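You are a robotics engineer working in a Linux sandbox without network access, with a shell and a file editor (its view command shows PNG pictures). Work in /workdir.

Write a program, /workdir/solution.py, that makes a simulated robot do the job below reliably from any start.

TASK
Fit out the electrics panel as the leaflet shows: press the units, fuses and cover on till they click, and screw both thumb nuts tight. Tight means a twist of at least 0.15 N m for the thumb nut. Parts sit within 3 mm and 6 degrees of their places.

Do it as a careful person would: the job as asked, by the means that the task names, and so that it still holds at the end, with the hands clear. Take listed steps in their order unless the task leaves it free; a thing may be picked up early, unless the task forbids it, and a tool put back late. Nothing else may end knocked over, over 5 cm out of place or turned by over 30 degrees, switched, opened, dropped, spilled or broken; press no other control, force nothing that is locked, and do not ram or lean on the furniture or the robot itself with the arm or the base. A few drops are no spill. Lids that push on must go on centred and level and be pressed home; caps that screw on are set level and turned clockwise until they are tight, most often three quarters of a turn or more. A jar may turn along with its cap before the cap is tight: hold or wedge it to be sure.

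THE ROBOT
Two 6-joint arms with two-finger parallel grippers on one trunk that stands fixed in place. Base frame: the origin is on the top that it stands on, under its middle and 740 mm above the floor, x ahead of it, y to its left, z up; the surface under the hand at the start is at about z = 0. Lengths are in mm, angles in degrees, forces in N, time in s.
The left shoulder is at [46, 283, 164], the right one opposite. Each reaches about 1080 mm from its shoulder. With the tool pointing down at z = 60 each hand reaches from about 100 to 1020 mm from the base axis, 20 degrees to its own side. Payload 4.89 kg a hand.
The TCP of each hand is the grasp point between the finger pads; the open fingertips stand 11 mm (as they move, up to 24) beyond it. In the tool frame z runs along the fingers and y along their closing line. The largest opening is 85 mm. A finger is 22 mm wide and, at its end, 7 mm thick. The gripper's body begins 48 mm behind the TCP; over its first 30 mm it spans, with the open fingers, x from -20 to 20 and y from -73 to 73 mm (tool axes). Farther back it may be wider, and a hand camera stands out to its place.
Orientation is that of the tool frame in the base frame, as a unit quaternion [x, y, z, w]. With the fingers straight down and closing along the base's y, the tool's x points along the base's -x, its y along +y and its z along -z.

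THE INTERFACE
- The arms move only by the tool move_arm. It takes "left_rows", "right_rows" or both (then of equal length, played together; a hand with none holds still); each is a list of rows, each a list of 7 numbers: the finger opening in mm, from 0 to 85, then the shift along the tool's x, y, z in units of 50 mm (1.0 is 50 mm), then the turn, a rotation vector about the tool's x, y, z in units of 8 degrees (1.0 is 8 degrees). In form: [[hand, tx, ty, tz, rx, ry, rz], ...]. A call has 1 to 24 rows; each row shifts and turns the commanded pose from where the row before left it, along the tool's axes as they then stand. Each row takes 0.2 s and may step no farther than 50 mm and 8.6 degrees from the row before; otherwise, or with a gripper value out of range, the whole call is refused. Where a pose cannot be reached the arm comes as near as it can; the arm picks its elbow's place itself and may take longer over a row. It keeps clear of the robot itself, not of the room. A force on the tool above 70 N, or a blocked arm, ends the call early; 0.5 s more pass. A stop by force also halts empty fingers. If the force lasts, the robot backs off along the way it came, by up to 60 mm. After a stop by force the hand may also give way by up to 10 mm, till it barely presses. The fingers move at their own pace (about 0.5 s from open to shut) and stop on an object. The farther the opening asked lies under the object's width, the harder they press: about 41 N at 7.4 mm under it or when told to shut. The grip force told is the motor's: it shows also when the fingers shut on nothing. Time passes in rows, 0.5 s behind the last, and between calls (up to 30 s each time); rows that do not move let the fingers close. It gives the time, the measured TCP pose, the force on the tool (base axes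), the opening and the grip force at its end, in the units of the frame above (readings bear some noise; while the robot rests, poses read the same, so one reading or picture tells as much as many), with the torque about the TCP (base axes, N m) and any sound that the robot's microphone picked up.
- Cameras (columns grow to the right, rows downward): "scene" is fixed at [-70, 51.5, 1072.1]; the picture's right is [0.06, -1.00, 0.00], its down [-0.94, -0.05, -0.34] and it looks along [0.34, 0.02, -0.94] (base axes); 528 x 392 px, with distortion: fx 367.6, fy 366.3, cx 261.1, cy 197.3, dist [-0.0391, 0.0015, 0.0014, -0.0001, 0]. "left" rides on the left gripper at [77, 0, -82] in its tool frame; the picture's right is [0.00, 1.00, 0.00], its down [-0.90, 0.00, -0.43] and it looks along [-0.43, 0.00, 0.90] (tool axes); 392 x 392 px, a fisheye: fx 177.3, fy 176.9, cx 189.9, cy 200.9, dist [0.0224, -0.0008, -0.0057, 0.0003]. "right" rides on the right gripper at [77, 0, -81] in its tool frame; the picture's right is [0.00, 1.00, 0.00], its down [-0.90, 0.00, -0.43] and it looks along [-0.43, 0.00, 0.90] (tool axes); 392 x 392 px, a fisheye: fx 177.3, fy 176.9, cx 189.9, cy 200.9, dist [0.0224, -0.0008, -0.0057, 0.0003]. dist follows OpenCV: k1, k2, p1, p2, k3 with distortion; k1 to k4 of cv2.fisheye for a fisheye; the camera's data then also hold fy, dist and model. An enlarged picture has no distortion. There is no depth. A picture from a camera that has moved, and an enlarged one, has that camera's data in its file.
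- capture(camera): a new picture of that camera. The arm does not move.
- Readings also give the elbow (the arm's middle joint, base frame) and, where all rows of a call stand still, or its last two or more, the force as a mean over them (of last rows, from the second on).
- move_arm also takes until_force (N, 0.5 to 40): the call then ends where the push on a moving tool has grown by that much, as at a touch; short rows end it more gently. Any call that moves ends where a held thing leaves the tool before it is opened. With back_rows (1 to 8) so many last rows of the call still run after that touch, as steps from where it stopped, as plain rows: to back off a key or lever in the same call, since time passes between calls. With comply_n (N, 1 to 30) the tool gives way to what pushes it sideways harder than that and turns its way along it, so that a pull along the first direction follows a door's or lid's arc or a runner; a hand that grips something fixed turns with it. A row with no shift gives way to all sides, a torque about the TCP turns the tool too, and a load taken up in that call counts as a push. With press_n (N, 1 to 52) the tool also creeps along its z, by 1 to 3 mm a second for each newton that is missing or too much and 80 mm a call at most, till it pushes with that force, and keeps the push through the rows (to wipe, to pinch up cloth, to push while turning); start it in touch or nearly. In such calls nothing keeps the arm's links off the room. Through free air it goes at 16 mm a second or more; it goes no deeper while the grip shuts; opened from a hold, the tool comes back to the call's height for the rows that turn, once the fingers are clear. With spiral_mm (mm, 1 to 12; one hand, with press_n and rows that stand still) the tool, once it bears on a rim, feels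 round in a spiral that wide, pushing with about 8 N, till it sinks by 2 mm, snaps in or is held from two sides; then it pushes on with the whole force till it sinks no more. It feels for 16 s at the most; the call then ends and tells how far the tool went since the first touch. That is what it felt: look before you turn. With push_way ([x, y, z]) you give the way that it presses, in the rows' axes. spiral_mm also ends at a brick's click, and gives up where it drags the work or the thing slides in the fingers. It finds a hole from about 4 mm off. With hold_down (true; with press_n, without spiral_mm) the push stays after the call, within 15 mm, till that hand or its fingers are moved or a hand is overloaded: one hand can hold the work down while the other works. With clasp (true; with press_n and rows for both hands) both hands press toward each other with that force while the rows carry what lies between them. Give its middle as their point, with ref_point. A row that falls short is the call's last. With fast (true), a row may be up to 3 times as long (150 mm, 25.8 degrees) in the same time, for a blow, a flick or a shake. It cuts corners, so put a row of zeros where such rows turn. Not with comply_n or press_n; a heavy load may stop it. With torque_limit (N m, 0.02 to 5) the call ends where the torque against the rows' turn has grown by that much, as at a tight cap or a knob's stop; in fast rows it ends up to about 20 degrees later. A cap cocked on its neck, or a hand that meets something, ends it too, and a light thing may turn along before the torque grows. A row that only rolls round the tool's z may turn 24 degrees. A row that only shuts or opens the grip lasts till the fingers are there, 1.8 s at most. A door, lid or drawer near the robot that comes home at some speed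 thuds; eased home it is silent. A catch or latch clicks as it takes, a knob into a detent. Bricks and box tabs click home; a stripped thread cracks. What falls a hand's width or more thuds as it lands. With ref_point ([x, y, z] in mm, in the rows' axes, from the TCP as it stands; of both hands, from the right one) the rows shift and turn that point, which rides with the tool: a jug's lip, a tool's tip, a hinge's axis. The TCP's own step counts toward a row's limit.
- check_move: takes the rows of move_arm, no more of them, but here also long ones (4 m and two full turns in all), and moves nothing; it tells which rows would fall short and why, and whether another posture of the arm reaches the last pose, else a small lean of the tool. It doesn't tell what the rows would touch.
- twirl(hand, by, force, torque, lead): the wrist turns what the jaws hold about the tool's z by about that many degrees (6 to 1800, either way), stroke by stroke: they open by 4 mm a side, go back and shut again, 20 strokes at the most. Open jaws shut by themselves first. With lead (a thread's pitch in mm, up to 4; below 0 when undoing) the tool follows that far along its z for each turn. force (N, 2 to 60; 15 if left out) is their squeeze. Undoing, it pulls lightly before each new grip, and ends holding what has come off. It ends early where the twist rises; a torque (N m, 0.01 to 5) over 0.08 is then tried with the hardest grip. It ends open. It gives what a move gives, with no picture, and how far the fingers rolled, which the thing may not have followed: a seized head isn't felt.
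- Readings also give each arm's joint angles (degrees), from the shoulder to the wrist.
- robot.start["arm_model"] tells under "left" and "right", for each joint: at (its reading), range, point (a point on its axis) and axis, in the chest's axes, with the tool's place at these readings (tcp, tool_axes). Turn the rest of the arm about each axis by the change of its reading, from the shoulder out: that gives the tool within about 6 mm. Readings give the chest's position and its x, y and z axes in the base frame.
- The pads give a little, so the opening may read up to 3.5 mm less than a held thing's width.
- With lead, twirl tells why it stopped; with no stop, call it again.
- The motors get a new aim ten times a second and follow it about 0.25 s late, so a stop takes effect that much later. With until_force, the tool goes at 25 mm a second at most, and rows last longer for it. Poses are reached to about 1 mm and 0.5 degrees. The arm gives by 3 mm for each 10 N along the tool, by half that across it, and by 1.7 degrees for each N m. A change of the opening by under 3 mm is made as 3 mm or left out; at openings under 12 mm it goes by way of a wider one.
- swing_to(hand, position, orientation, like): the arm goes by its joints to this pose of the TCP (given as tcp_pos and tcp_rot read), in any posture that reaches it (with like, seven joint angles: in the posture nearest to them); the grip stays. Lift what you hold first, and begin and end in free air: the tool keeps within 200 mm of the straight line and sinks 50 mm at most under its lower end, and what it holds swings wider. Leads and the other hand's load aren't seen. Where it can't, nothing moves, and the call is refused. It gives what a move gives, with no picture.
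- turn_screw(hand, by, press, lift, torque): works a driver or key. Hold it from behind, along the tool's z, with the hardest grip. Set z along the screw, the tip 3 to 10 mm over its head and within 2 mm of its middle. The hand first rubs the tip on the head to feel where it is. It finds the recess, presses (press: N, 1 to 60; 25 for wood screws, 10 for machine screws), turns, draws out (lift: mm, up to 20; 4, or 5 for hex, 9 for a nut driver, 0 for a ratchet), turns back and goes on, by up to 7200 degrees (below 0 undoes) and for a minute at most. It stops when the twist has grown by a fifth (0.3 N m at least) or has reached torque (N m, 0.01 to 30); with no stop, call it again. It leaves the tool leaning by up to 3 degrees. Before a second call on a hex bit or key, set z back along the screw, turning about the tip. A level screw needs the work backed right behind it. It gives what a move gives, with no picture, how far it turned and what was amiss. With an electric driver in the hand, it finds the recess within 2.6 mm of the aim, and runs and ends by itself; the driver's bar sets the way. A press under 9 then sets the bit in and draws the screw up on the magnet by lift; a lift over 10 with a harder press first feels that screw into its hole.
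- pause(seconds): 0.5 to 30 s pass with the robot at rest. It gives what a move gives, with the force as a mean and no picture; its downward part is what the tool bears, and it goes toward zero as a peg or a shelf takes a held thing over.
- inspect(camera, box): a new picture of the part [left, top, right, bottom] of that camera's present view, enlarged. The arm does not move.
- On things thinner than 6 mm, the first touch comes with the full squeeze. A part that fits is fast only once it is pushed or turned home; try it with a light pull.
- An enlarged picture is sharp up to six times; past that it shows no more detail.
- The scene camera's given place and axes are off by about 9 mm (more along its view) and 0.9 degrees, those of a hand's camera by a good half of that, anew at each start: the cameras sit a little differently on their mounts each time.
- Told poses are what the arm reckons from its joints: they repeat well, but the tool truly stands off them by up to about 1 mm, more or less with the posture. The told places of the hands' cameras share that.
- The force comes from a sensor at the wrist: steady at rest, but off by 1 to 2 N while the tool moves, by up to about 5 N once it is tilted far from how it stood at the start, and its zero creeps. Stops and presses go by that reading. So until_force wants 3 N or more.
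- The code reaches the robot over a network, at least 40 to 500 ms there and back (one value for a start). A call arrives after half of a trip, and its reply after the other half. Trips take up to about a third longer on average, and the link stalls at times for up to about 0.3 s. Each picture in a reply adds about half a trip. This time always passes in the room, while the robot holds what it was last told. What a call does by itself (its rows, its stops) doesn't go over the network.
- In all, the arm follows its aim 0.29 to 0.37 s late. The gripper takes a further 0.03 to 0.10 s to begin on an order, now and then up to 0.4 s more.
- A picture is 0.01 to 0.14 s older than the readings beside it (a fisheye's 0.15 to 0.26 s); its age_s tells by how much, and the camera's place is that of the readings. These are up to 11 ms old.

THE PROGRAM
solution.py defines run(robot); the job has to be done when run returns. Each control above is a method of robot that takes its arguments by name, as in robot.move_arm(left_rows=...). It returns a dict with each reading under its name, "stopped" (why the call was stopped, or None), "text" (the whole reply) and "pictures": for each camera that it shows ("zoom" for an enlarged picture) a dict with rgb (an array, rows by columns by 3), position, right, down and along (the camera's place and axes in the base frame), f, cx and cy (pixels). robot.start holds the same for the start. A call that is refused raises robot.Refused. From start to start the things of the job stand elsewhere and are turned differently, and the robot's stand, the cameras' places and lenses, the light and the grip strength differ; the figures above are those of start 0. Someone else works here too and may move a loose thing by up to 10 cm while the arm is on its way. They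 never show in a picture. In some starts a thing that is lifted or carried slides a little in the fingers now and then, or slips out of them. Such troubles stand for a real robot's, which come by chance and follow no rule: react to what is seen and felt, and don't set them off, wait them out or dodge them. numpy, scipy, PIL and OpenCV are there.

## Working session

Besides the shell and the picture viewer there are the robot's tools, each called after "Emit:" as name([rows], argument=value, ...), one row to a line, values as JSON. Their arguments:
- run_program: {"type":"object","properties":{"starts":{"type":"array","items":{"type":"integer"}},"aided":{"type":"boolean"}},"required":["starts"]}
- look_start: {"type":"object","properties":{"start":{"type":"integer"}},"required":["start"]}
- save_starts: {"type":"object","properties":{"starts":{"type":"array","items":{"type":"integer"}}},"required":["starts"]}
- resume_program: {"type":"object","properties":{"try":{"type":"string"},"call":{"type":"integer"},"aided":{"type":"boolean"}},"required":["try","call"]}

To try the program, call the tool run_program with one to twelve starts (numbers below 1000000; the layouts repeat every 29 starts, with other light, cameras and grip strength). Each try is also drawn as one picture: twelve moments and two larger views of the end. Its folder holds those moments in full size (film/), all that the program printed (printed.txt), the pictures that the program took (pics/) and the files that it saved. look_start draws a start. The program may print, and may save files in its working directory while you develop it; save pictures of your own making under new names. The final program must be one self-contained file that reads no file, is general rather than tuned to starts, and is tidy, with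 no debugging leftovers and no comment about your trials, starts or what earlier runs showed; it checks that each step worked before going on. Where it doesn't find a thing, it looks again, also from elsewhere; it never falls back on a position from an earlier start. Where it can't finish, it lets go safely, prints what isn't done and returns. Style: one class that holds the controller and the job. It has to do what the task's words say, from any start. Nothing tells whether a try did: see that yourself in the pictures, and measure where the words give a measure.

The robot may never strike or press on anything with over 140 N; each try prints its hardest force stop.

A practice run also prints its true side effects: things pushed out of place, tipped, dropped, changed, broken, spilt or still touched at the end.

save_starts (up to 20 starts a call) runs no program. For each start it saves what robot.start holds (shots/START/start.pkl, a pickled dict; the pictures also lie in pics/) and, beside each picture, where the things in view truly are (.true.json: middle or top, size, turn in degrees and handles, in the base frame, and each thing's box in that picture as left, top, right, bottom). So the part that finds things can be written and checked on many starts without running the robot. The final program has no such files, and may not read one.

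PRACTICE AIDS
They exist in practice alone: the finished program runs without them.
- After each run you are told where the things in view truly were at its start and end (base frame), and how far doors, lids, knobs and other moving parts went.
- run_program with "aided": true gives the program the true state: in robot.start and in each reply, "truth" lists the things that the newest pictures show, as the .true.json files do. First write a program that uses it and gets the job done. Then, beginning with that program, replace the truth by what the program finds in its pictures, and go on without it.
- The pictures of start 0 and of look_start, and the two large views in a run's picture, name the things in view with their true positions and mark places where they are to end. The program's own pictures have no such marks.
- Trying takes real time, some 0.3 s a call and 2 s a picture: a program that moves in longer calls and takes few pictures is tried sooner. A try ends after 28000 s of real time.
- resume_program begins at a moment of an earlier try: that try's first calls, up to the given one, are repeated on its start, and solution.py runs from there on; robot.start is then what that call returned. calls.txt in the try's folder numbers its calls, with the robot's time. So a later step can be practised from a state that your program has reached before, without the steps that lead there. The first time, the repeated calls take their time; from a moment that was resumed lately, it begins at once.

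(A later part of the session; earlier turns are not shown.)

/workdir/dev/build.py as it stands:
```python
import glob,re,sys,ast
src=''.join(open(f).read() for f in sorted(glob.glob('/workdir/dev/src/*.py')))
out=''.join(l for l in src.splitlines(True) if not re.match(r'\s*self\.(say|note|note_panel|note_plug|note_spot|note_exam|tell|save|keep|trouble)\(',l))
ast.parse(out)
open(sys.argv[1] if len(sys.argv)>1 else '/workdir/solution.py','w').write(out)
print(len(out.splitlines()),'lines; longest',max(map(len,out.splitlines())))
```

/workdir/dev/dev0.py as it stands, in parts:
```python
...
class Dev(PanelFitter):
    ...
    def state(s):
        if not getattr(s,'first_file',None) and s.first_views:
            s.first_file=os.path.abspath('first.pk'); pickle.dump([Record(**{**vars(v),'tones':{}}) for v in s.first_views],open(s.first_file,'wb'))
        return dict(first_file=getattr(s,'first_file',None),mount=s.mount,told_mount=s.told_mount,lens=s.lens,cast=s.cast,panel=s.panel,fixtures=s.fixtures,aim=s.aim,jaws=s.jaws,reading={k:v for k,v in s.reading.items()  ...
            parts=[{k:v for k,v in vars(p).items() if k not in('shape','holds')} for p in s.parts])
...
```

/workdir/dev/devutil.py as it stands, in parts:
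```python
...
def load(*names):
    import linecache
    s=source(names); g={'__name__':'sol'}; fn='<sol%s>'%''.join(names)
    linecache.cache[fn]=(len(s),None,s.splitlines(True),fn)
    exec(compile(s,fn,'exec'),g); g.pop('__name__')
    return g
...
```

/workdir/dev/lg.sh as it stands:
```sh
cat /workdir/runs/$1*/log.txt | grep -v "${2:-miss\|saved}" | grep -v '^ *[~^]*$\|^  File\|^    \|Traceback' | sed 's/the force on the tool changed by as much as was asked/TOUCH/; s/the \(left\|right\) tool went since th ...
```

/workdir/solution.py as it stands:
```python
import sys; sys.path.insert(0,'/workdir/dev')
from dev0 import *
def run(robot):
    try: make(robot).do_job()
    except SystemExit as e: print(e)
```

```bash
cd /workdir; grep -h "STOP\|GUARD" runs/078_start*/log.txt | cut -c1-130; sh dev/lg.sh 078_start329 "miss\|saved" 170 | sed -n '/----- ignition/,/----- regul/p' | cut -c1-170 | head -40; echo; sh dev/lg.sh 078_start332 "miss\|saved" 170 | sed -n '/----- clamp/,/----- thumb/p'; echo; sh dev/lg.sh 078_start333 "miss\|saved" 170 | sed -n '/----- battery/,/----- clamp/p'
```

```text
[165 314s] STOP stopped in row 11 (left hand): the held thing left the tool; the commanded pose is now the measured one [] None ['
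[580 1194s] STOP stopped in row 10 (right hand): the held thing left the tool; the commanded pose is now the measured one [] None 
[189 327s] STOP stopped in row 5 (right hand): the held thing left the tool; the commanded pose is now the measured one [] thud ['
[660 1291s] STOP stopped in row 11 (right hand): the held thing left the tool; the commanded pose is now the measured one [] thud 
[65 85s] ----- ignition unit
[73 124s] exam ignition unit right q1.10 [484. -285. 24.] v1
[77 136s] plan right False -1.33 62 [9.4 -0. -2.2] [-0. -0. -10.] 246
[79 137s] pre ignition unit right b0.68 [0.6 0.4 0. ] [-0. -0. 0.1] v2
[82 142s] close_on off [0.3 0.5 -0.3 -0.2 0. 0.3] F [-0.4 -0.1 0.5] M [0.0, -0.07, -0.01] op 76.0 []
[87 148s] held ignition unit right b0.76 [-0.3 -0.1 -0.4] [-0.1 -0.3 0.3] v3
[90 155s] held ignition unit right b0.67 [-0.5 0.3 0.6] [-0.1 -0.3 0.1] v4
[93 160s] taker ignition unit left b0.81 [-0.4 -1.2 0.7] [0.1 0. -0.2] v5
[96 165s] close_on off [-0. -0.3 -0.5 -0.1 -0.1 0. ] F [0.8 -1.3 1.5] M [0.29, 0.11, -0.21] op 36.3 []
[101 170s] held ignition unit left b0.79 [-0.2 -0. -0.5] [0.2 -0.2 -0.1] v6
[106 183s] held ignition unit left b0.56 [2.2 0.6 0.7] [0.1 -1.5 0. ] v7
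[107 183s] panel b0.78 [0.6 -0.5 0.8] [-0.1 0.1 -0.1] v8
[113 190s] felt off [-0.1 -0.2 10.2 -0.1 0.7 0.1] F [-4.1 -0.5 0.1] M [0.0, 0.23, 0.0] op 24.2 ['TOUCH']
[114 208s] pressed off [-3.1 -0.7 6.9 -0.5 -2. -0.4] F [-1. -0.3 6.7] M [0.07, -0.25, 0.14] op 24.2 ['went: [-3.4, -0.3, -0.1]']
[116 211s] pulled off [-3.6 -0.4 8.8 -0.5 -2. -0.5] F [10. -0.9 -3. ] M [-0.03, -0.42, 0.1] op 24.2 []
[117 213s] TROUBLE RuntimeError('it did not go in') | advance insert 
[123 219s] held ignition unit left b0.57 [0. 0. 0.2] [-0. -0.1 -0. ] v9
[124 219s] panel b0.80 [0.5 -0.4 0.7] [-0.1 0. -0.1] v10
[131 228s] felt off [0.2 0.5 10.2 -0.5 0.6 0.1] F [0.5 0.3 -0.6] M [-0.12, 0.11, -0.01] op 24.2 ['TOUCH']
[132 245s] pressed off [-1.8 -0.2 7.1 -0.1 -0.5 0.4] F [-0.6 -0.8 7. ] M [-0.14, -0.16, -0.06] op 24.2 ['went: [-1.7, 0.0, -0.1]']
[134 248s] pulled off [-2.1 -0. 11.1 -0.1 -0.3 0.3] F [2.9 -2.2 -1.7] M [-0.24, -0.07, -0.07] op 24.2 []
[135 250s] TROUBLE RuntimeError('it did not go in') | advance insert 
[150 289s] exam ignition unit left q1.10 [252. -343. 38.] v11
[154 298s] plan left True -0.61 24 [0. 0. 18.3] [0. -0. -10.] 68
[156 300s] pre ignition unit left b0.80 [0.3 -0.3 -0. ] [-0.1 0. 0. ] v12
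[159 305s] close_on off [-0.1 -0.1 0.3 -0. 0.2 0.2] F [0.2 0.6 0.5] M [-0.08, 0.04, 0.0] op 38.2 []
[164 311s] held ignition unit left b0.75 [-0.9 -0.1 -0.6] [0. 0.3 -0.1] v13
[165 314s] STOP stopped in row 11 (left hand): the held thing left the tool; the commanded pose is now the measured one [] None ['insert', 'bring', 'go', 'travel']
[165 314s] TROUBLE InterruptedError('the left hand was stopped in row 11 (left hand): the held thing left the tool; the commanded pose is now the measured one') | advance
[172 328s] spot ignition unit 1.19 [249.4 -370.1 44. ] err -1
[178 339s] exam ignition unit left q1.10 [249. -370. 43.] v14
[181 347s] plan left False -1.48 24 [0. -39.9 -2.2] [0. 0. -10.] 57
[183 348s] pre ignition unit left b0.70 [0.6 -0.2 -0. ] [0.1 -0. -0.1] v15
[186 353s] close_on off [-0.5 -0.3 0.3 0. -0.3 -0.1] F [-0.3 0.5 1.3] M [-0.07, -0.04, 0.02] op 38.2 []
[191 358s] held ignition unit left b0.66 [-1. -0.1 0.5] [-0. -0.8 -0.1] v16
[194 365s] held ignition unit left b0.71 [-0.2 0. 0.1] [-0. -0.4 -0.2] v17
[199 376s] taker ignition unit right b0.85 [0.4 -0.2 0.2] [0.2 -0. 0.2] v18
[202 382s] close_on off [-0.2 -0. -0. -0.4 -0.1 -0.1] F [-1.2 -1.6 -2. ] M [0.39, -0.12, -0.15] op 35.9 []
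[207 387s] held ignition unit right b0.79 [-1.1 -0.1 0.4] [0.1 -0.5 -0.1] v19
[214 407s] held ignition unit right b0.77 [-0.1 0.1 0.1] [-0.2 -0.2 0. ] v20

[748 1507s] ----- clamp bar
[756 1522s] exam clamp bar left q1.15 [349. 317. 26.] v92
[763 1550s] plan right True -0.99 18 [0. 0. 22.3] [-0. -0. -10.] 144
[766 1553s] pre clamp bar right b0.66 [1. -0.9 -0. ] [-0. -0.1 0.1] v93
[769 1558s] close_on off [-0.1 -0.1 0.1 -0.1 0. 0.5] F [-1.3 0.7 0.4] M [-0.1, -0.16, 0.02] op 32.6 []
[774 1563s] held clamp bar right b0.74 [-0.1 -0.1 -0.8] [-0. -0.5 0.2] v94
[779 1577s] held clamp bar right b0.70 [-0.3 0.1 -0.1] [0. 0.4 -0.1] v95
[780 1577s] panel b0.53 [0.4 0.3 -0. ] [-0.1 0.1 0.1] v96
[787 1587s] felt off [0.7 0.5 23.6 -0.2 0. 0.5] F [-1.1 1. 0. ] M [-0.14, -0.13, 0.02] op 18.1 ['TOUCH']
[788 1590s] pressed off [0.3 1.7 14.4 -2.8 0.3 0.7] F [-1.5 1.9 4.5] M [-0.1, -0.09, 0.01] op 18.1 ['went: [-0.3, 1.2, -9.3]', 'SANK']
[790 1593s] pulled off [0.5 1.6 21.1 -2.8 0.3 0.7] F [-0.8 0.8 -0.7] M [-0.11, -0.11, 0.01] op 18.1 []
[791 1596s] TROUBLE RuntimeError('it did not go in') | advance insert 
[795 1600s] held clamp bar right b0.54 [0.3 0.1 0.4] [0. -2.6 -0.3] v97
[796 1600s] panel b0.51 [0.2 0.3 0. ] [-0.1 0. -0. ] v98
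[799 1609s] felt off [-0.5 1. 2.6 0. -0. 0. ] F [-1.1 0.4 0.8] M [-0.08, -0.12, 0.03] op 18.1 ['TOUCH']
[800 1627s] pressed off [-0.2 -0.2 -1.5 -0.6 0.2 -2.5] F [-0.3 0.7 6.9] M [-0.22, 0.13, 0.81] op 18.9 ['went: [0.4, -0.5, -3.0]']
[805 1633s] sits clamp bar right b0.74 [0.8 0.6 -1.7] [-0. -0. 0.3] v99
[805 1633s] ----- thumb nut

[944 1861s] ----- battery
[955 1874s] exam clamp bar left q0.80 [348. 217. 27.] v100
[955 1874s] exam battery left q1.00 [397. 239. 59.] v101
[955 1874s] redness 0.9172363 -0.8637767
[958 1880s] plan left True -0.17 46 [0. 0. 43.5] [-0. -0. -10.] 225
[960 1881s] pre battery left b0.59 [-0.3 0.1 0. ] [0. 0.1 -0.2] v102
[963 1886s] close_on off [-0.6 -0.1 -0.9 0.3 0.2 0. ] F [-0.4 -0.4 0.8] M [0.05, -0.08, 0.02] op 60.0 []
[968 1892s] held battery left b0.71 [0.5 0.2 0.5] [-0.2 0.1 0.3] v103
[973 1904s] held battery left b0.50 [0.4 -0.5 1.4] [-0.9 0.1 -0.2] v104
[974 1904s] panel b0.63 [-0.4 0.7 -0. ] [-0. -0. 0.] v105
[978 1913s] felt off [0.7 0. 6.2 -0. 0.2 -0. ] F [-0.6 -0.5 -5.1] M [0.11, -0.06, 0.02] op 46.0 ['TOUCH']
[979 1930s] pressed off [0.9 -0.1 6.6 0.1 0.1 -1.4] F [-0.6 -0.6 1.3] M [0.06, 0.36, 1.22] op 46.0 ['went: [0.0, 0.0, 0.4]']
[981 1933s] pulled off [0.8 0.1 6.7 0.1 -0.2 -1.4] F [-2.9 -2.2 -11.7] M [-0.05, 0.18, 1.27] op 46.0 []
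[982 1936s] TROUBLE RuntimeError('it did not go in') | advance insert 
[987 1942s] held battery left b0.56 [0.2 1. 5.7] [0. 0.7 -0.7] v106
[988 1942s] panel b0.19 [-0.2 0. -0. ] [0. -0. -0.] v107
[992 1955s] felt off [0.7 0.3 0.6 -0.1 -0.2 0.1] F [-0.4 -0.5 -4.9] M [0.08, -0.08, 0.02] op 46.4 ['TOUCH']
[996 1959s] sits battery left b0.69 [-0.4 0.1 -0.6] [0.1 0.2 -0.3] v108
[996 1959s] redness 0.9467652 -0.9186719
[996 1959s] ----- clamp bar
```

```bash
cd /workdir/dev; cat > t_bask.py <<'EOF'
from dev0 import *
for run,true in (('078_start331',(401,509,-92)),('077_start323',(351,482,-90)),('078_start329',(357,469,-89)),('078_start332',(328,585,-90)),('077_start322',(350,380,-87))):
    f=sorted(glob.glob(f'/workdir/runs/{run}/state*.pk'),key=lambda f:int(re.findall(r'state(\d+)',f)[0]))[0]
    S=pickle.load(open(f,'rb')); c=np.concatenate([s.corners.reshape(-1,3) for s in S['fixtures']['basket']])
    print(run,true,((c.min(0)+c.max(0))/2).round(),c.min(0).round(),c.max(0).round())
EOF
python t_bask.py; grep -n "^BASKET" -A4 src/d_things.py; sh lg.sh 078_start331 "miss\|saved" 130 | grep "plan\|drag\|-----" | sed -n 8,24p
```

```text
078_start331 (401, 509, -92) [400. 506.  60.] [246. 386.   0.] [553. 626. 120.]
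077_start323 (351, 482, -90) [355. 478.  60.] [205. 363.   0.] [506. 594. 120.]
078_start329 (357, 469, -89) [359. 465.  60.] [207. 348.   0.] [511. 583. 120.]
078_start332 (328, 585, -90) [331. 580.  60.] [180. 464.   0.] [482. 697. 120.]
077_start322 (350, 380, -87) [350. 378.  60.] [194. 255.   0.] [506. 501. 120.]
44:BASKET = shape([solid("orange", [(0, 280, 210), (85, 300, 230)], chamfer=11), box("blue", (190, 150), (0, 120))],
45-               patch=16)
46-
47-
48-def plug(name):
[250 476s] plan right False -1.5 28 [11.2 -0. -3.8] [0. 0.1 -10. ] 175
[288 541s] ----- red fuse
[303 577s] plan right False -4.64 19 [0. 23. -8.3] [0.4 0.2 -10. ] 105
[345 663s] ----- blue fuse
[358 686s] drag right [176.4 374.8 32.1] [-0.6 4. -9.1] [-16. -93.6 0. -0. 0. -22. ]
[366 725s] dragged off [0.3 -0.2 -2.8 0.5 -0.1 0.1] F [-1.7 1.6 3.3] M [0.13, -0.19, -0.1] op 0.0 []
[381 744s] plan right False -6.33 19 [0. -22.3 5.5] [-0.4 -0.3 -10. ] 4
[413 811s] plan left False -4.7 19 [0. -23. -8.3] [0.1 0.4 -10. ] 219
[451 878s] ----- yellow fuse
[461 901s] drag right [180.8 402.7 31.1] [-1. 6.3 -7.7] [59.2 -10. 0. -0. 0. -22. ]
[469 944s] dragged off [-0.3 0.6 -5.9 0.1 -0.1 0. ] F [-2.1 1.2 -0.7] M [-0.01, -0.23, -0.13] op 0.0 []
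[491 990s] drag right [186.7 412.6 31.3] [-2.3 3.3 -9.1] [16. -12. 0. 0. -0. 22.]
[498 1036s] dragged off [-0.5 1.2 -2.3 -0.1 0.4 -0.3] F [-2.6 1.4 4.3] M [-0.07, -0.15, -0.02] op 0.0 []
[507 1050s] drag right [201.7 404.3 31.1] [-3.2 2.5 -9.1] [31.5 -17.4 0. -0. 0. -45. ]
[514 1098s] dragged off [-0.8 0.8 -2.6 0.2 0.3 0.3] F [-2.8 1.7 2.3] M [0.06, -0.18, -0.05] op 0.0 []
[523 1112s] drag right [225.4 391.6 31.8] [0. 0. -10.] [7.4 -5.1 0. -0. -0. -22. ]
[531 1148s] dragged off [-0.6 0.6 -1.9 -0.1 0.1 0.6] F [-1.4 0. 3.1] M [-0.01, -0.04, 0.0] op 0.0 []
```

```bash
cd /workdir/dev; python build.py; python lint.py /workdir/solution.py | grep -v "undefined top"; cd ..; sed -n 1,24p solution.py; echo ...; grep -n -i "trial\|debug\|todo\|start [0-9]\|starts\b\|earlier run\|truth\|aided\|pickle\|open(\|imwrite\|imread\|/workdir\|import " solution.py; grep -c "^class " solution.py; grep -n "print(" solution.py; grep -n "#" solution.py | grep -v "# ---" | cut -c1-400 | sed 's/^\([0-9]*\):.*#/\1 #/' | head -70; python -m pyflakes solution.py 2>&1 | head
```

```text
2419 lines; longest 120
unused top []
unknown self. set()
"""Fits out the electrics panel as the leaflet shows.

The hand cameras survey the table and are calibrated on the panel. Each part is found by fitting its known shape to
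the pictures, picked up, passed to the other hand if it does not lie upright, and pressed, set or screwed in its place.
A part that is moved or lost on the way is looked for and taken again. The functions at the top do the geometry;
PanelFitter drives the robot and does the job.
"""
import functools
import itertools
from types import SimpleNamespace as Record

import cv2
import numpy as np
from scipy.optimize import least_squares
from scipy.sparse.csgraph import dijkstra
from scipy.spatial.transform import Rotation
from scipy.special import softmax


# ----------------------------------------------------------------------------
# Poses. Lengths are in mm, angles in degrees, poses are 4 x 4 matrices.
# ----------------------------------------------------------------------------

X, Y, Z = np.eye(3)
...
8:import functools
9:import itertools
10:from types import SimpleNamespace as Record
12:import cv2
13:import numpy as np
14:from scipy.optimize import least_squares
15:from scipy.sparse.csgraph import dijkstra
16:from scipy.spatial.transform import Rotation
17:from scipy.special import softmax
945:        trials = jittered(poses.repeat(tries, 0), np.multiply(spread, scale), random)
946:        gains = merit(trials).reshape(-1, tries)
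948:        poses[better] = trials.reshape(-1, tries, 4, 4)[better, gains.argmax(1)[better]]
1
2379:                print(f"{part.name}: {trouble}")
2395:                print(f"{step.__name__}: {trouble}")
2415:        print("Not done: " + ", ".join(left) if left else "The panel is fitted out.")
21 # Poses. Lengths are in mm, angles in degrees, poses are 4 x 4 matrices.
96 # Shapes. Everything is made of convex solids and of flat marks on them.
299 # Fitting shapes to the edges in pictures. A view is an enlarged picture with
300 # its camera's pose, its lens and the solids that may hide something in it.
417 # The robot's build. The right arm is the mirror image of the left one.
426 # mm that a degree of each joint moves the hand
427 # where base and shoulder end, the upper arm ends, the wrist begins
428 # with the wrist nearer to the base's axis the arm may flip over
429 # clears any loose thing, wherever it may have been moved
434 # from the panel's middle
443 # barred to the hands
586 # The things of the job. The panel's frame lies on the table under its middle,
587 # x toward the leaflet. A part's frame has z up and x across as it is fitted.
600 # where the board offers a part a rest
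601 # takes a nut from the thread's start to just over the bar; one that bears alone would tip the bar up
602 # N m
681 # what is known of where it lies
682 # how it is held
683 # how far it has come
726 # Finding shapes by their colours. A sight is a view whose pixels tell, for each
727 # colour, how much they speak for (+1) or against (-1) a surface of that colour.
730 # A small network tells colours apart in dim light and in glare: some units weigh the colour_terms, and each of the
731 # COLOURS weighs the units.
756 # these look alike where they shine and so are pale
794 # glare may hide any colour
954 # Ways to hold a part. A grasp is the tool's pose in the part's frame.
958 # how much wider than a part the fingers open to let go of it
1055 # Readings and plain moves
1136 # Keeping clear of things
1249 # Pictures
1602 # Taking parts
2172 # Fitting parts
2345 # The job
python3.13: No module named pyflakes
```

```bash
cd /workdir; cp solution.py dev/safe5.py; md5sum solution.py
```

```text
f5d494d6015f529261bd60fb2f542d5b  solution.py
```

Emit:
run_program(starts=[334,335,336,337,338,339,340])

```text
start 334: the program ran to its end; ended at 2069 s after 812 calls; force stops 0; side effects: none; picture: runs/079_start334/film.png
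truly, at the start (base frame, mm): bike battery middle [452.0, 281.0, 58.0], turned 129.0 degrees; battery clamp bar middle [348.0, 217.0, 26.0], turned -90.0 degrees; thumb nut middle [157.0, 262.0, 7.0], turned -100.0 degrees; thumb nut middle [211.0, -89.0, 19.0], turned 108.0 degrees; red blade fuse middle [155.0, 210.0, 3.0], turned 72.0 degrees; blue blade fuse middle [211.0, 67.0, 15.0], turned -59.0 degrees; yellow blade fuse middle [183.0, 142.0, 9.0], turned -172.0 degrees; green blade fuse middle [134.0, -68.0, 3.0], turned -116.0 degrees; fuse cover middle [233.0, -310.0, 25.0], turned -90.0 degrees; ignition unit middle [394.0, -245.0, 24.0], turned -73.0 degrees; finned regulator middle [425.0, -408.0, 25.0], turned 84.0 degrees; starter relay middle [479.0, -313.0, 26.0], turned -122.0 degrees; flasher can middle [406.0, -344.0, 27.0], turned 6.0 degrees; electrics leaflet middle [632.0, -41.0, 133.0], turned -91.0 degrees; electrics panel middle [363.0, -45.0, 76.0], turned -90.0 degrees; electrics board middle [343.0, -45.0, 11.0], turned -90.0 degrees
truly, at the end (base frame, mm): bike battery middle [414.0, 11.0, 77.0], turned -90.0 degrees; battery clamp bar middle [413.0, 10.0, 121.0], turned -90.0 degrees; thumb nut middle [413.0, 81.0, 132.0], turned -8.0 degrees; thumb nut middle [413.0, -61.0, 132.0], turned -20.0 degrees; blue blade fuse middle [315.0, 39.0, 49.0], turned -90.0 degrees; yellow blade fuse middle [315.0, 15.0, 49.0], turned -90.0 degrees; fuse cover middle [315.0, 27.0, 51.0], turned 90.0 degrees; ignition unit middle [421.0, -130.0, 61.0], turned 90.0 degrees; finned regulator middle [367.0, -130.0, 57.0], turned -90.0 degrees; starter relay middle [311.0, -85.0, 54.0], turned -180.0 degrees; flasher can middle [311.0, -150.0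, 57.0], turned 90.0 degrees; blue work shirt middle [342.0, 498.0, 48.0], its own corners (two of the hem, then the upper outer ends) [[337.0, 592.0, 8.0], [361.0, 487.0, 6.0], [214.0, 581.0, 16.0], [404.0, 565.0, 5.0]], the middle of its top edge [306.0, 387.0, 8.0], 12% lying open; orange washing basket middle [319.0, 490.0, 43.0], turned -92.0 degrees
The panel is fitted out.

start 335: the program ran to its end; ended at 2023 s after 882 calls; force stops 0; side effects: none; picture: runs/079_start335/film.png
truly, at the start (base frame, mm): bike battery middle [520.0, 326.0, 23.0], turned 96.0 degrees; battery clamp bar middle [298.0, 267.0, 26.0], turned -90.0 degrees; thumb nut middle [101.0, 87.0, 7.0], turned 46.0 degrees; thumb nut middle [118.0, 139.0, 7.0], turned 85.0 degrees; red blade fuse middle [195.0, -65.0, 15.0], turned -9.0 degrees; yellow blade fuse middle [212.0, 271.0, 15.0], turned -5.0 degrees; green blade fuse middle [152.0, 33.0, 15.0], turned 33.0 degrees; fuse cover middle [79.0, -155.0, 13.0], turned 169.0 degrees; ignition unit middle [435.0, -217.0, 24.0], turned 127.0 degrees; finned regulator middle [465.0, -284.0, 18.0], turned -83.0 degrees; starter relay middle [339.0, -208.0, 26.0], turned 173.0 degrees; flasher can middle [307.0, -352.0, 27.0], turned 64.0 degrees; electrics leaflet middle [578.0, -22.0, 133.0], turned -91.0 degrees; blue work shirt middle [323.0, 531.0, 46.0], its own corners (two of the hem, then the upper outer ends) [[309.0, 626.0, 8.0], [344.0, 523.0, 6.0], [186.0, 600.0, 16.0], [380.0, 607.0, 5.0]], the middle of its top edge [297.0, 417.0, 8.0], 12% lying open; orange washing basket middle [305.0, 523.0, 43.0], turned -85.0 degrees
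truly, at the end (base frame, mm): bike battery middle [363.0, 60.0, 77.0], turned -90.0 degrees; battery clamp bar middle [363.0, 60.0, 121.0], turned -90.0 degrees; thumb nut middle [363.0, 131.0, 132.0], turned 0.0 degrees; thumb nut middle [363.0, -11.0, 132.0], turned 7.0 degrees; fuse cover middle [265.0, 77.0, 51.0], turned -90.0 degrees; ignition unit middle [371.0, -80.0, 61.0], turned -90.0 degrees; finned regulator middle [317.0, -80.0, 57.0], turned -90.0 degrees; starter relay middle [261.0, -35.0, 54.0], turned 0.0 degrees; flasher can middle [261.0, -100.0, 57.0], turned -90.0 degrees; blue work shirt middle [323.0, 531.0, 46.0], its own corners (two of the hem, then the upper outer ends) [[309.0, 626.0, 8.0], [344.0, 523.0, 6.0], [186.0, 600.0, 16.0], [380.0, 607.0, 5.0]], the middle of its top edge [297.0, 417.0, 8.0], 12% lying open; orange washing basket middle [305.0, 523.0, 43.0], turned -85.0 degrees
thumb nut: it is no longer where it was
thumb nut: it was not made out from close by
The panel is fitted out.

start 336: the program ran to its end; ended at 2191 s after 887 calls; force stops 0; side effects: none; picture: runs/079_start336/film.png
truly, at the start (base frame, mm): bike battery middle [414.0, 229.0, 58.0], turned 83.0 degrees; battery clamp bar middle [348.0, 217.0, 26.0], turned -90.0 degrees; thumb nut middle [263.0, 146.0, 19.0], turned -146.0 degrees; thumb nut middle [230.0, -19.0, 19.0], turned -92.0 degrees; red blade fuse middle [257.0, 228.0, 15.0], turned 26.0 degrees; blue blade fuse middle [167.0, 242.0, 3.0], turned 89.0 degrees; yellow blade fuse middle [210.0, -136.0, 15.0], turned -127.0 degrees; green blade fuse middle [192.0, 167.0, 15.0], turned -180.0 degrees; fuse cover middle [222.0, -247.0, 25.0], turned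 8.0 degrees; ignition unit middle [399.0, -234.0, 24.0], turned 67.0 degrees; finned regulator middle [394.0, -380.0, 25.0], turned -113.0 degrees; starter relay middle [471.0, -296.0, 26.0], turned -128.0 degrees; flasher can middle [386.0, -502.0, 15.0], turned -139.0 degrees; electrics leaflet middle [625.0, -4.0, 133.0], turned -91.0 degrees; electrics panel middle [363.0, -45.0, 76.0], turned -90.0 degrees; electrics board middle [343.0, -45.0, 11.0], turned -90.0 degrees
truly, at the end (base frame, mm): bike battery middle [413.0, 9.0, 77.0], turned -90.0 degrees; battery clamp bar middle [413.0, 9.0, 121.0], turned 90.0 degrees; thumb nut middle [413.0, -61.0, 132.0], turned 77.0 degrees; thumb nut middle [413.0, 81.0, 132.0], turned 161.0 degrees; red blade fuse middle [315.0, 63.0, 49.0], turned 90.0 degrees; fuse cover middle [315.0, 27.0, 51.0], turned 90.0 degrees; ignition unit middle [421.0, -130.0, 61.0], turned -90.0 degrees; finned regulator middle [367.0, -130.0, 57.0], turned -90.0 degrees; starter relay middle [311.0, -85.0, 54.0], turned 90.0 degrees; flasher can middle [311.0, -150.0, 57.0], turned 90.0 degrees; blue work shirt middle [344.0, 477.0, 48.0], its own corners (two of the hem, then the upper outer ends) [[329.0, 570.0, 8.0], [364.0, 468.0, 6.0], [208.0, 547.0, 16.0], [398.0, 551.0, 5.0]], the middle of its top edge [318.0, 362.0, 9.0], 12% lying open; orange washing basket middle [322.0, 467.0, 43.0], turned -86.0 degrees
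blue fuse: it is no longer where it was
clamp bar: it did not go in
The panel is fitted out.

start 337: the program ran to its end; ended at 2064 s after 957 calls; force stops 0; side effects: none; picture: runs/079_start337/film.png
truly, at the start (base frame, mm): bike battery middle [527.0, 260.0, 54.0], turned 142.0 degrees; battery clamp bar middle [348.0, 217.0, 26.0], turned -90.0 degrees; thumb nut middle [241.0, 338.0, 7.0], turned 132.0 degrees; thumb nut middle [131.0, 111.0, 7.0], turned 150.0 degrees; red blade fuse middle [232.0, 37.0, 15.0], turned 98.0 degrees; blue blade fuse middle [173.0, 4.0, 10.0], turned -107.0 degrees; yellow blade fuse middle [159.0, 367.0, 3.0], turned 137.0 degrees; green blade fuse middle [299.0, 130.0, 15.0], turned 59.0 degrees; fuse cover middle [233.0, -310.0, 25.0], turned -90.0 degrees; ignition unit middle [394.0, -264.0, 24.0], turned -89.0 degrees; finned regulator middle [399.0, -426.0, 22.0], turned 100.0 degrees; starter relay middle [488.0, -263.0, 26.0], turned -44.0 degrees; flasher can middle [315.0, -309.0, 27.0], turned 110.0 degrees; electrics leaflet middle [622.0, -44.0, 133.0], turned -89.0 degrees; blue work shirt middle [453.0, 469.0, 48.0], its own corners (two of the hem, then the upper outer ends) [[444.0, 563.0, 8.0], [472.0, 458.0, 6.0], [322.0, 547.0, 16.0], [512.0, 539.0, 5.0]], the middle of its top edge [421.0, 357.0, 8.0], 12% lying open; orange washing basket middle [431.0, 461.0, 43.0], turned -90.0 degrees
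truly, at the end (base frame, mm): bike battery middle [413.0, 10.0, 77.0], turned -90.0 degrees; battery clamp bar middle [412.0, 10.0, 121.0], turned -90.0 degrees; thumb nut middle [413.0, -61.0, 132.0], turned 47.0 degrees; thumb nut middle [413.0, 81.0, 132.0], turned 120.0 degrees; red blade fuse middle [315.0, 63.0, 49.0], turned -90.0 degrees; blue blade fuse middle [315.0, 39.0, 49.0], turned 90.0 degrees; yellow blade fuse middle [315.0, 15.0, 49.0], turned 90.0 degrees; green blade fuse middle [315.0, -9.0, 49.0], turned -90.0 degrees; fuse cover middle [315.0, 27.0, 51.0], turned 90.0 degrees; ignition unit middle [421.0, -130.0, 61.0], turned 90.0 degrees; finned regulator middle [367.0, -130.0, 57.0], turned -90.0 degrees; starter relay middle [311.0, -85.0, 54.0], turned 0.0 degrees; flasher can middle [311.0, -150.0, 57.0], turned -89.0 degrees; blue work shirt middle [453.0, 469.0, 48.0], its own corners (two of the hem, then the upper outer ends) [[444.0, 563.0, 8.0], [472.0, 458.0, 6.0], [322.0, 547.0, 16.0], [512.0, 539.0, 5.0]], the middle of its top edge [421.0, 357.0, 8.0], 12% lying open; orange washing basket middle [431.0, 461.0, 43.0], turned -90.0 degrees
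flasher: the left hand was stopped in row 3 (left hand): the held thing left the tool; the commanded pose is now the measured one
flasher: the left hand was stopped in row 24 (left hand): the held thing left the tool; the commanded pose is now the measured one
blue fuse: the left hand was stopped in row 3 (left hand): the held thing left the tool; the commanded pose is now the measured one
blue fuse: it is no longer where it was
blue fuse: it was not made out from close by
The panel is fitted out.

start 338: the program ran to its end; ended at 1953 s after 835 calls; force stops 0; side effects: none; picture: runs/079_start338/film.png
truly, at the start (base frame, mm): bike battery middle [521.0, 380.0, 54.0], turned 28.0 degrees; battery clamp bar middle [348.0, 317.0, 26.0], turned -90.0 degrees; thumb nut middle [229.0, 456.0, 7.0], turned -97.0 degrees; thumb nut middle [139.0, 185.0, 7.0], turned 25.0 degrees; red blade fuse middle [147.0, 59.0, 3.0], turned 69.0 degrees; blue blade fuse middle [188.0, 231.0, 15.0], turned -157.0 degrees; yellow blade fuse middle [123.0, 262.0, 3.0], turned -110.0 degrees; green blade fuse middle [151.0, 259.0, 3.0], turned 89.0 degrees; fuse cover middle [233.0, -210.0, 25.0], turned -90.0 degrees; ignition unit middle [404.0, -164.0, 29.0], turned 98.0 degrees; finned regulator middle [438.0, -265.0, 35.0], turned -90.0 degrees; starter relay middle [483.0, -189.0, 26.0], turned -123.0 degrees; flasher can middle [333.0, -419.0, 15.0], turned -86.0 degrees; electrics leaflet middle [618.0, 55.0, 133.0], turned -90.0 degrees; blue work shirt middle [340.0, 599.0, 48.0], its own corners (two of the hem, then the upper outer ends) [[330.0, 693.0, 8.0], [359.0, 589.0, 6.0], [208.0, 676.0, 16.0], [398.0, 670.0, 5.0]], the middle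 of its top edge [309.0, 487.0, 8.0], 12% lying open; orange washing basket middle [317.0, 591.0, 43.0], turned -89.0 degrees
truly, at the end (base frame, mm): bike battery middle [414.0, 109.0, 77.0], turned -90.0 degrees; battery clamp bar middle [413.0, 109.0, 121.0], turned 90.0 degrees; thumb nut middle [413.0, 181.0, 132.0], turned 56.0 degrees; thumb nut middle [413.0, 39.0, 132.0], turned -134.0 degrees; blue blade fuse middle [315.0, 139.0, 49.0], turned 90.0 degrees; fuse cover middle [315.0, 127.0, 51.0], turned -91.0 degrees; ignition unit middle [421.0, -30.0, 61.0], turned 90.0 degrees; finned regulator middle [367.0, -30.0, 57.0], turned -90.0 degrees; starter relay middle [311.0, 15.0, 54.0], turned 90.0 degrees; flasher can middle [311.0, -50.0, 57.0], turned 90.0 degrees; blue work shirt middle [340.0, 599.0, 48.0], its own corners (two of the hem, then the upper outer ends) [[330.0, 693.0, 8.0], [359.0, 589.0, 6.0], [208.0, 676.0, 16.0], [398.0, 670.0, 5.0]], the middle of its top edge [309.0, 487.0, 8.0], 12% lying open; orange washing basket middle [317.0, 591.0, 43.0], turned -89.0 degrees
red fuse: there is no clear way for the left hand
clamp bar: the right hand was stopped in row 2 (right hand): the held thing left the tool; the commanded pose is now the measured one
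thumb nut: the right hand was stopped in row 12 (right hand): the held thing left the tool; the commanded pose is now the measured one
The panel is fitted out.

start 339: the program ran to its end; ended at 1758 s after 826 calls; force stops 0; side effects: none; picture: runs/079_start339/film.png
truly, at the start (base frame, mm): bike battery middle [423.0, 237.0, 58.0], turned 56.0 degrees; battery clamp bar middle [348.0, 217.0, 26.0], turned -90.0 degrees; thumb nut middle [253.0, 138.0, 19.0], turned -43.0 degrees; thumb nut middle [219.0, -27.0, 19.0], turned -100.0 degrees; red blade fuse middle [128.0, 263.0, 3.0], turned 133.0 degrees; blue blade fuse middle [178.0, -45.0, 3.0], turned -71.0 degrees; yellow blade fuse middle [157.0, 298.0, 3.0], turned 95.0 degrees; green blade fuse middle [212.0, 97.0, 15.0], turned 162.0 degrees; fuse cover middle [124.0, -209.0, 13.0], turned 35.0 degrees; ignition unit middle [468.0, -316.0, 24.0], turned 75.0 degrees; finned regulator middle [394.0, -327.0, 25.0], turned -73.0 degrees; starter relay middle [388.0, -256.0, 26.0], turned 31.0 degrees; flasher can middle [342.0, -475.0, 15.0], turned -54.0 degrees; electrics leaflet middle [628.0, -74.0, 133.0], turned -89.0 degrees; electrics panel middle [363.0, -45.0, 76.0], turned -90.0 degrees; electrics board middle [343.0, -45.0, 11.0], turned -90.0 degrees
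truly, at the end (base frame, mm): bike battery middle [414.0, 10.0, 77.0], turned -90.0 degrees; battery clamp bar middle [413.0, 10.0, 121.0], turned 90.0 degrees; thumb nut middle [413.0, -61.0, 132.0], turned -41.0 degrees; thumb nut middle [413.0, 81.0, 132.0], turned 178.0 degrees; red blade fuse middle [315.0, 63.0, 49.0], turned 90.0 degrees; blue blade fuse middle [315.0, 39.0, 49.0], turned -90.0 degrees; yellow blade fuse middle [315.0, 15.0, 49.0], turned -90.0 degrees; green blade fuse middle [315.0, -9.0, 49.0], turned 90.0 degrees; fuse cover middle [315.0, 27.0, 51.0], turned -90.0 degrees; ignition unit middle [421.0, -130.0, 61.0], turned -90.0 degrees; finned regulator middle [367.0, -130.0, 57.0], turned 90.0 degrees; starter relay middle [311.0, -85.0, 54.0], turned 180.0 degrees; flasher can middle [311.0, -150.0, 57.0], turned 90.0 degrees; blue work shirt middle [323.0, 489.0, 45.0], its own corners (two of the hem, then the upper outer ends) [[306.0, 584.0, 8.0], [344.0, 482.0, 6.0], [182.0, 553.0, 16.0], [380.0, 568.0, 5.0]], the middle of its top edge [300.0, 374.0, 7.0], 12% lying open; orange washing basket middle [307.0, 481.0, 43.0], turned -84.0 degrees
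red fuse: it is no longer where it was
The panel is fitted out.

start 340: the program ran to its end; ended at 2027 s after 897 calls; force stops 0; side effects: none; picture: runs/079_start340/film.png
truly, at the start (base frame, mm): bike battery middle [435.0, 350.0, 58.0], turned 73.0 degrees; battery clamp bar middle [348.0, 317.0, 26.0], turned -90.0 degrees; thumb nut middle [212.0, 114.0, 19.0], turned -177.0 degrees; thumb nut middle [186.0, 437.0, 12.0], turned -155.0 degrees; red blade fuse middle [148.0, 58.0, 3.0], turned 91.0 degrees; blue blade fuse middle [265.0, 340.0, 15.0], turned -109.0 degrees; yellow blade fuse middle [96.0, 208.0, 3.0], turned 159.0 degrees; green blade fuse middle [255.0, 250.0, 15.0], turned 96.0 degrees; fuse cover middle [175.0, -120.0, 22.0], turned 55.0 degrees; ignition unit middle [455.0, -115.0, 29.0], turned -1.0 degrees; finned regulator middle [378.0, -240.0, 25.0], turned 22.0 degrees; starter relay middle [486.0, -196.0, 26.0], turned -54.0 degrees; flasher can middle [554.0, -298.0, 15.0], turned 144.0 degrees; electrics leaflet middle [620.0, 54.0, 133.0], turned -87.0 degrees; blue work shirt middle [298.0, 602.0, 46.0], its own corners (two of the hem, then the upper outer ends) [[288.0, 699.0, 8.0], [318.0, 594.0, 6.0], [165.0, 679.0, 16.0], [358.0, 676.0, 5.0]], the middle of its top edge [266.0, 490.0, 8.0], 12% lying open; orange washing basket middle [278.0, 597.0, 43.0], turned -89.0 degrees
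truly, at the end (base frame, mm): bike battery middle [413.0, 111.0, 77.0], turned -91.0 degrees; battery clamp bar middle [413.0, 110.0, 121.0], turned 90.0 degrees; thumb nut middle [413.0, 181.0, 132.0], turned 83.0 degrees; thumb nut middle [413.0, 39.0, 132.0], turned 157.0 degrees; red blade fuse middle [314.0, 163.0, 49.0], turned 90.0 degrees; blue blade fuse middle [315.0, 139.0, 49.0], turned -90.0 degrees; green blade fuse middle [315.0, 91.0, 49.0], turned -90.0 degrees; fuse cover middle [315.0, 127.0, 51.0], turned 90.0 degrees; ignition unit middle [421.0, -30.0, 61.0], turned -90.0 degrees; finned regulator middle [367.0, -30.0, 57.0], turned 90.0 degrees; starter relay middle [311.0, 15.0, 54.0], turned -90.0 degrees; flasher can middle [311.0, -50.0, 57.0], turned 90.0 degrees; blue work shirt middle [298.0, 602.0, 46.0], its own corners (two of the hem, then the upper outer ends) [[288.0, 699.0, 8.0], [318.0, 594.0, 6.0], [165.0, 679.0, 16.0], [358.0, 676.0, 5.0]], the middle of its top edge [266.0, 490.0, 8.0], 12% lying open; orange washing basket middle [278.0, 597.0, 43.0], turned -89.0 degrees
thumb nut: it was not made out from close by
thumb nut: it was not made out from close by
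The panel is fitted out.
```

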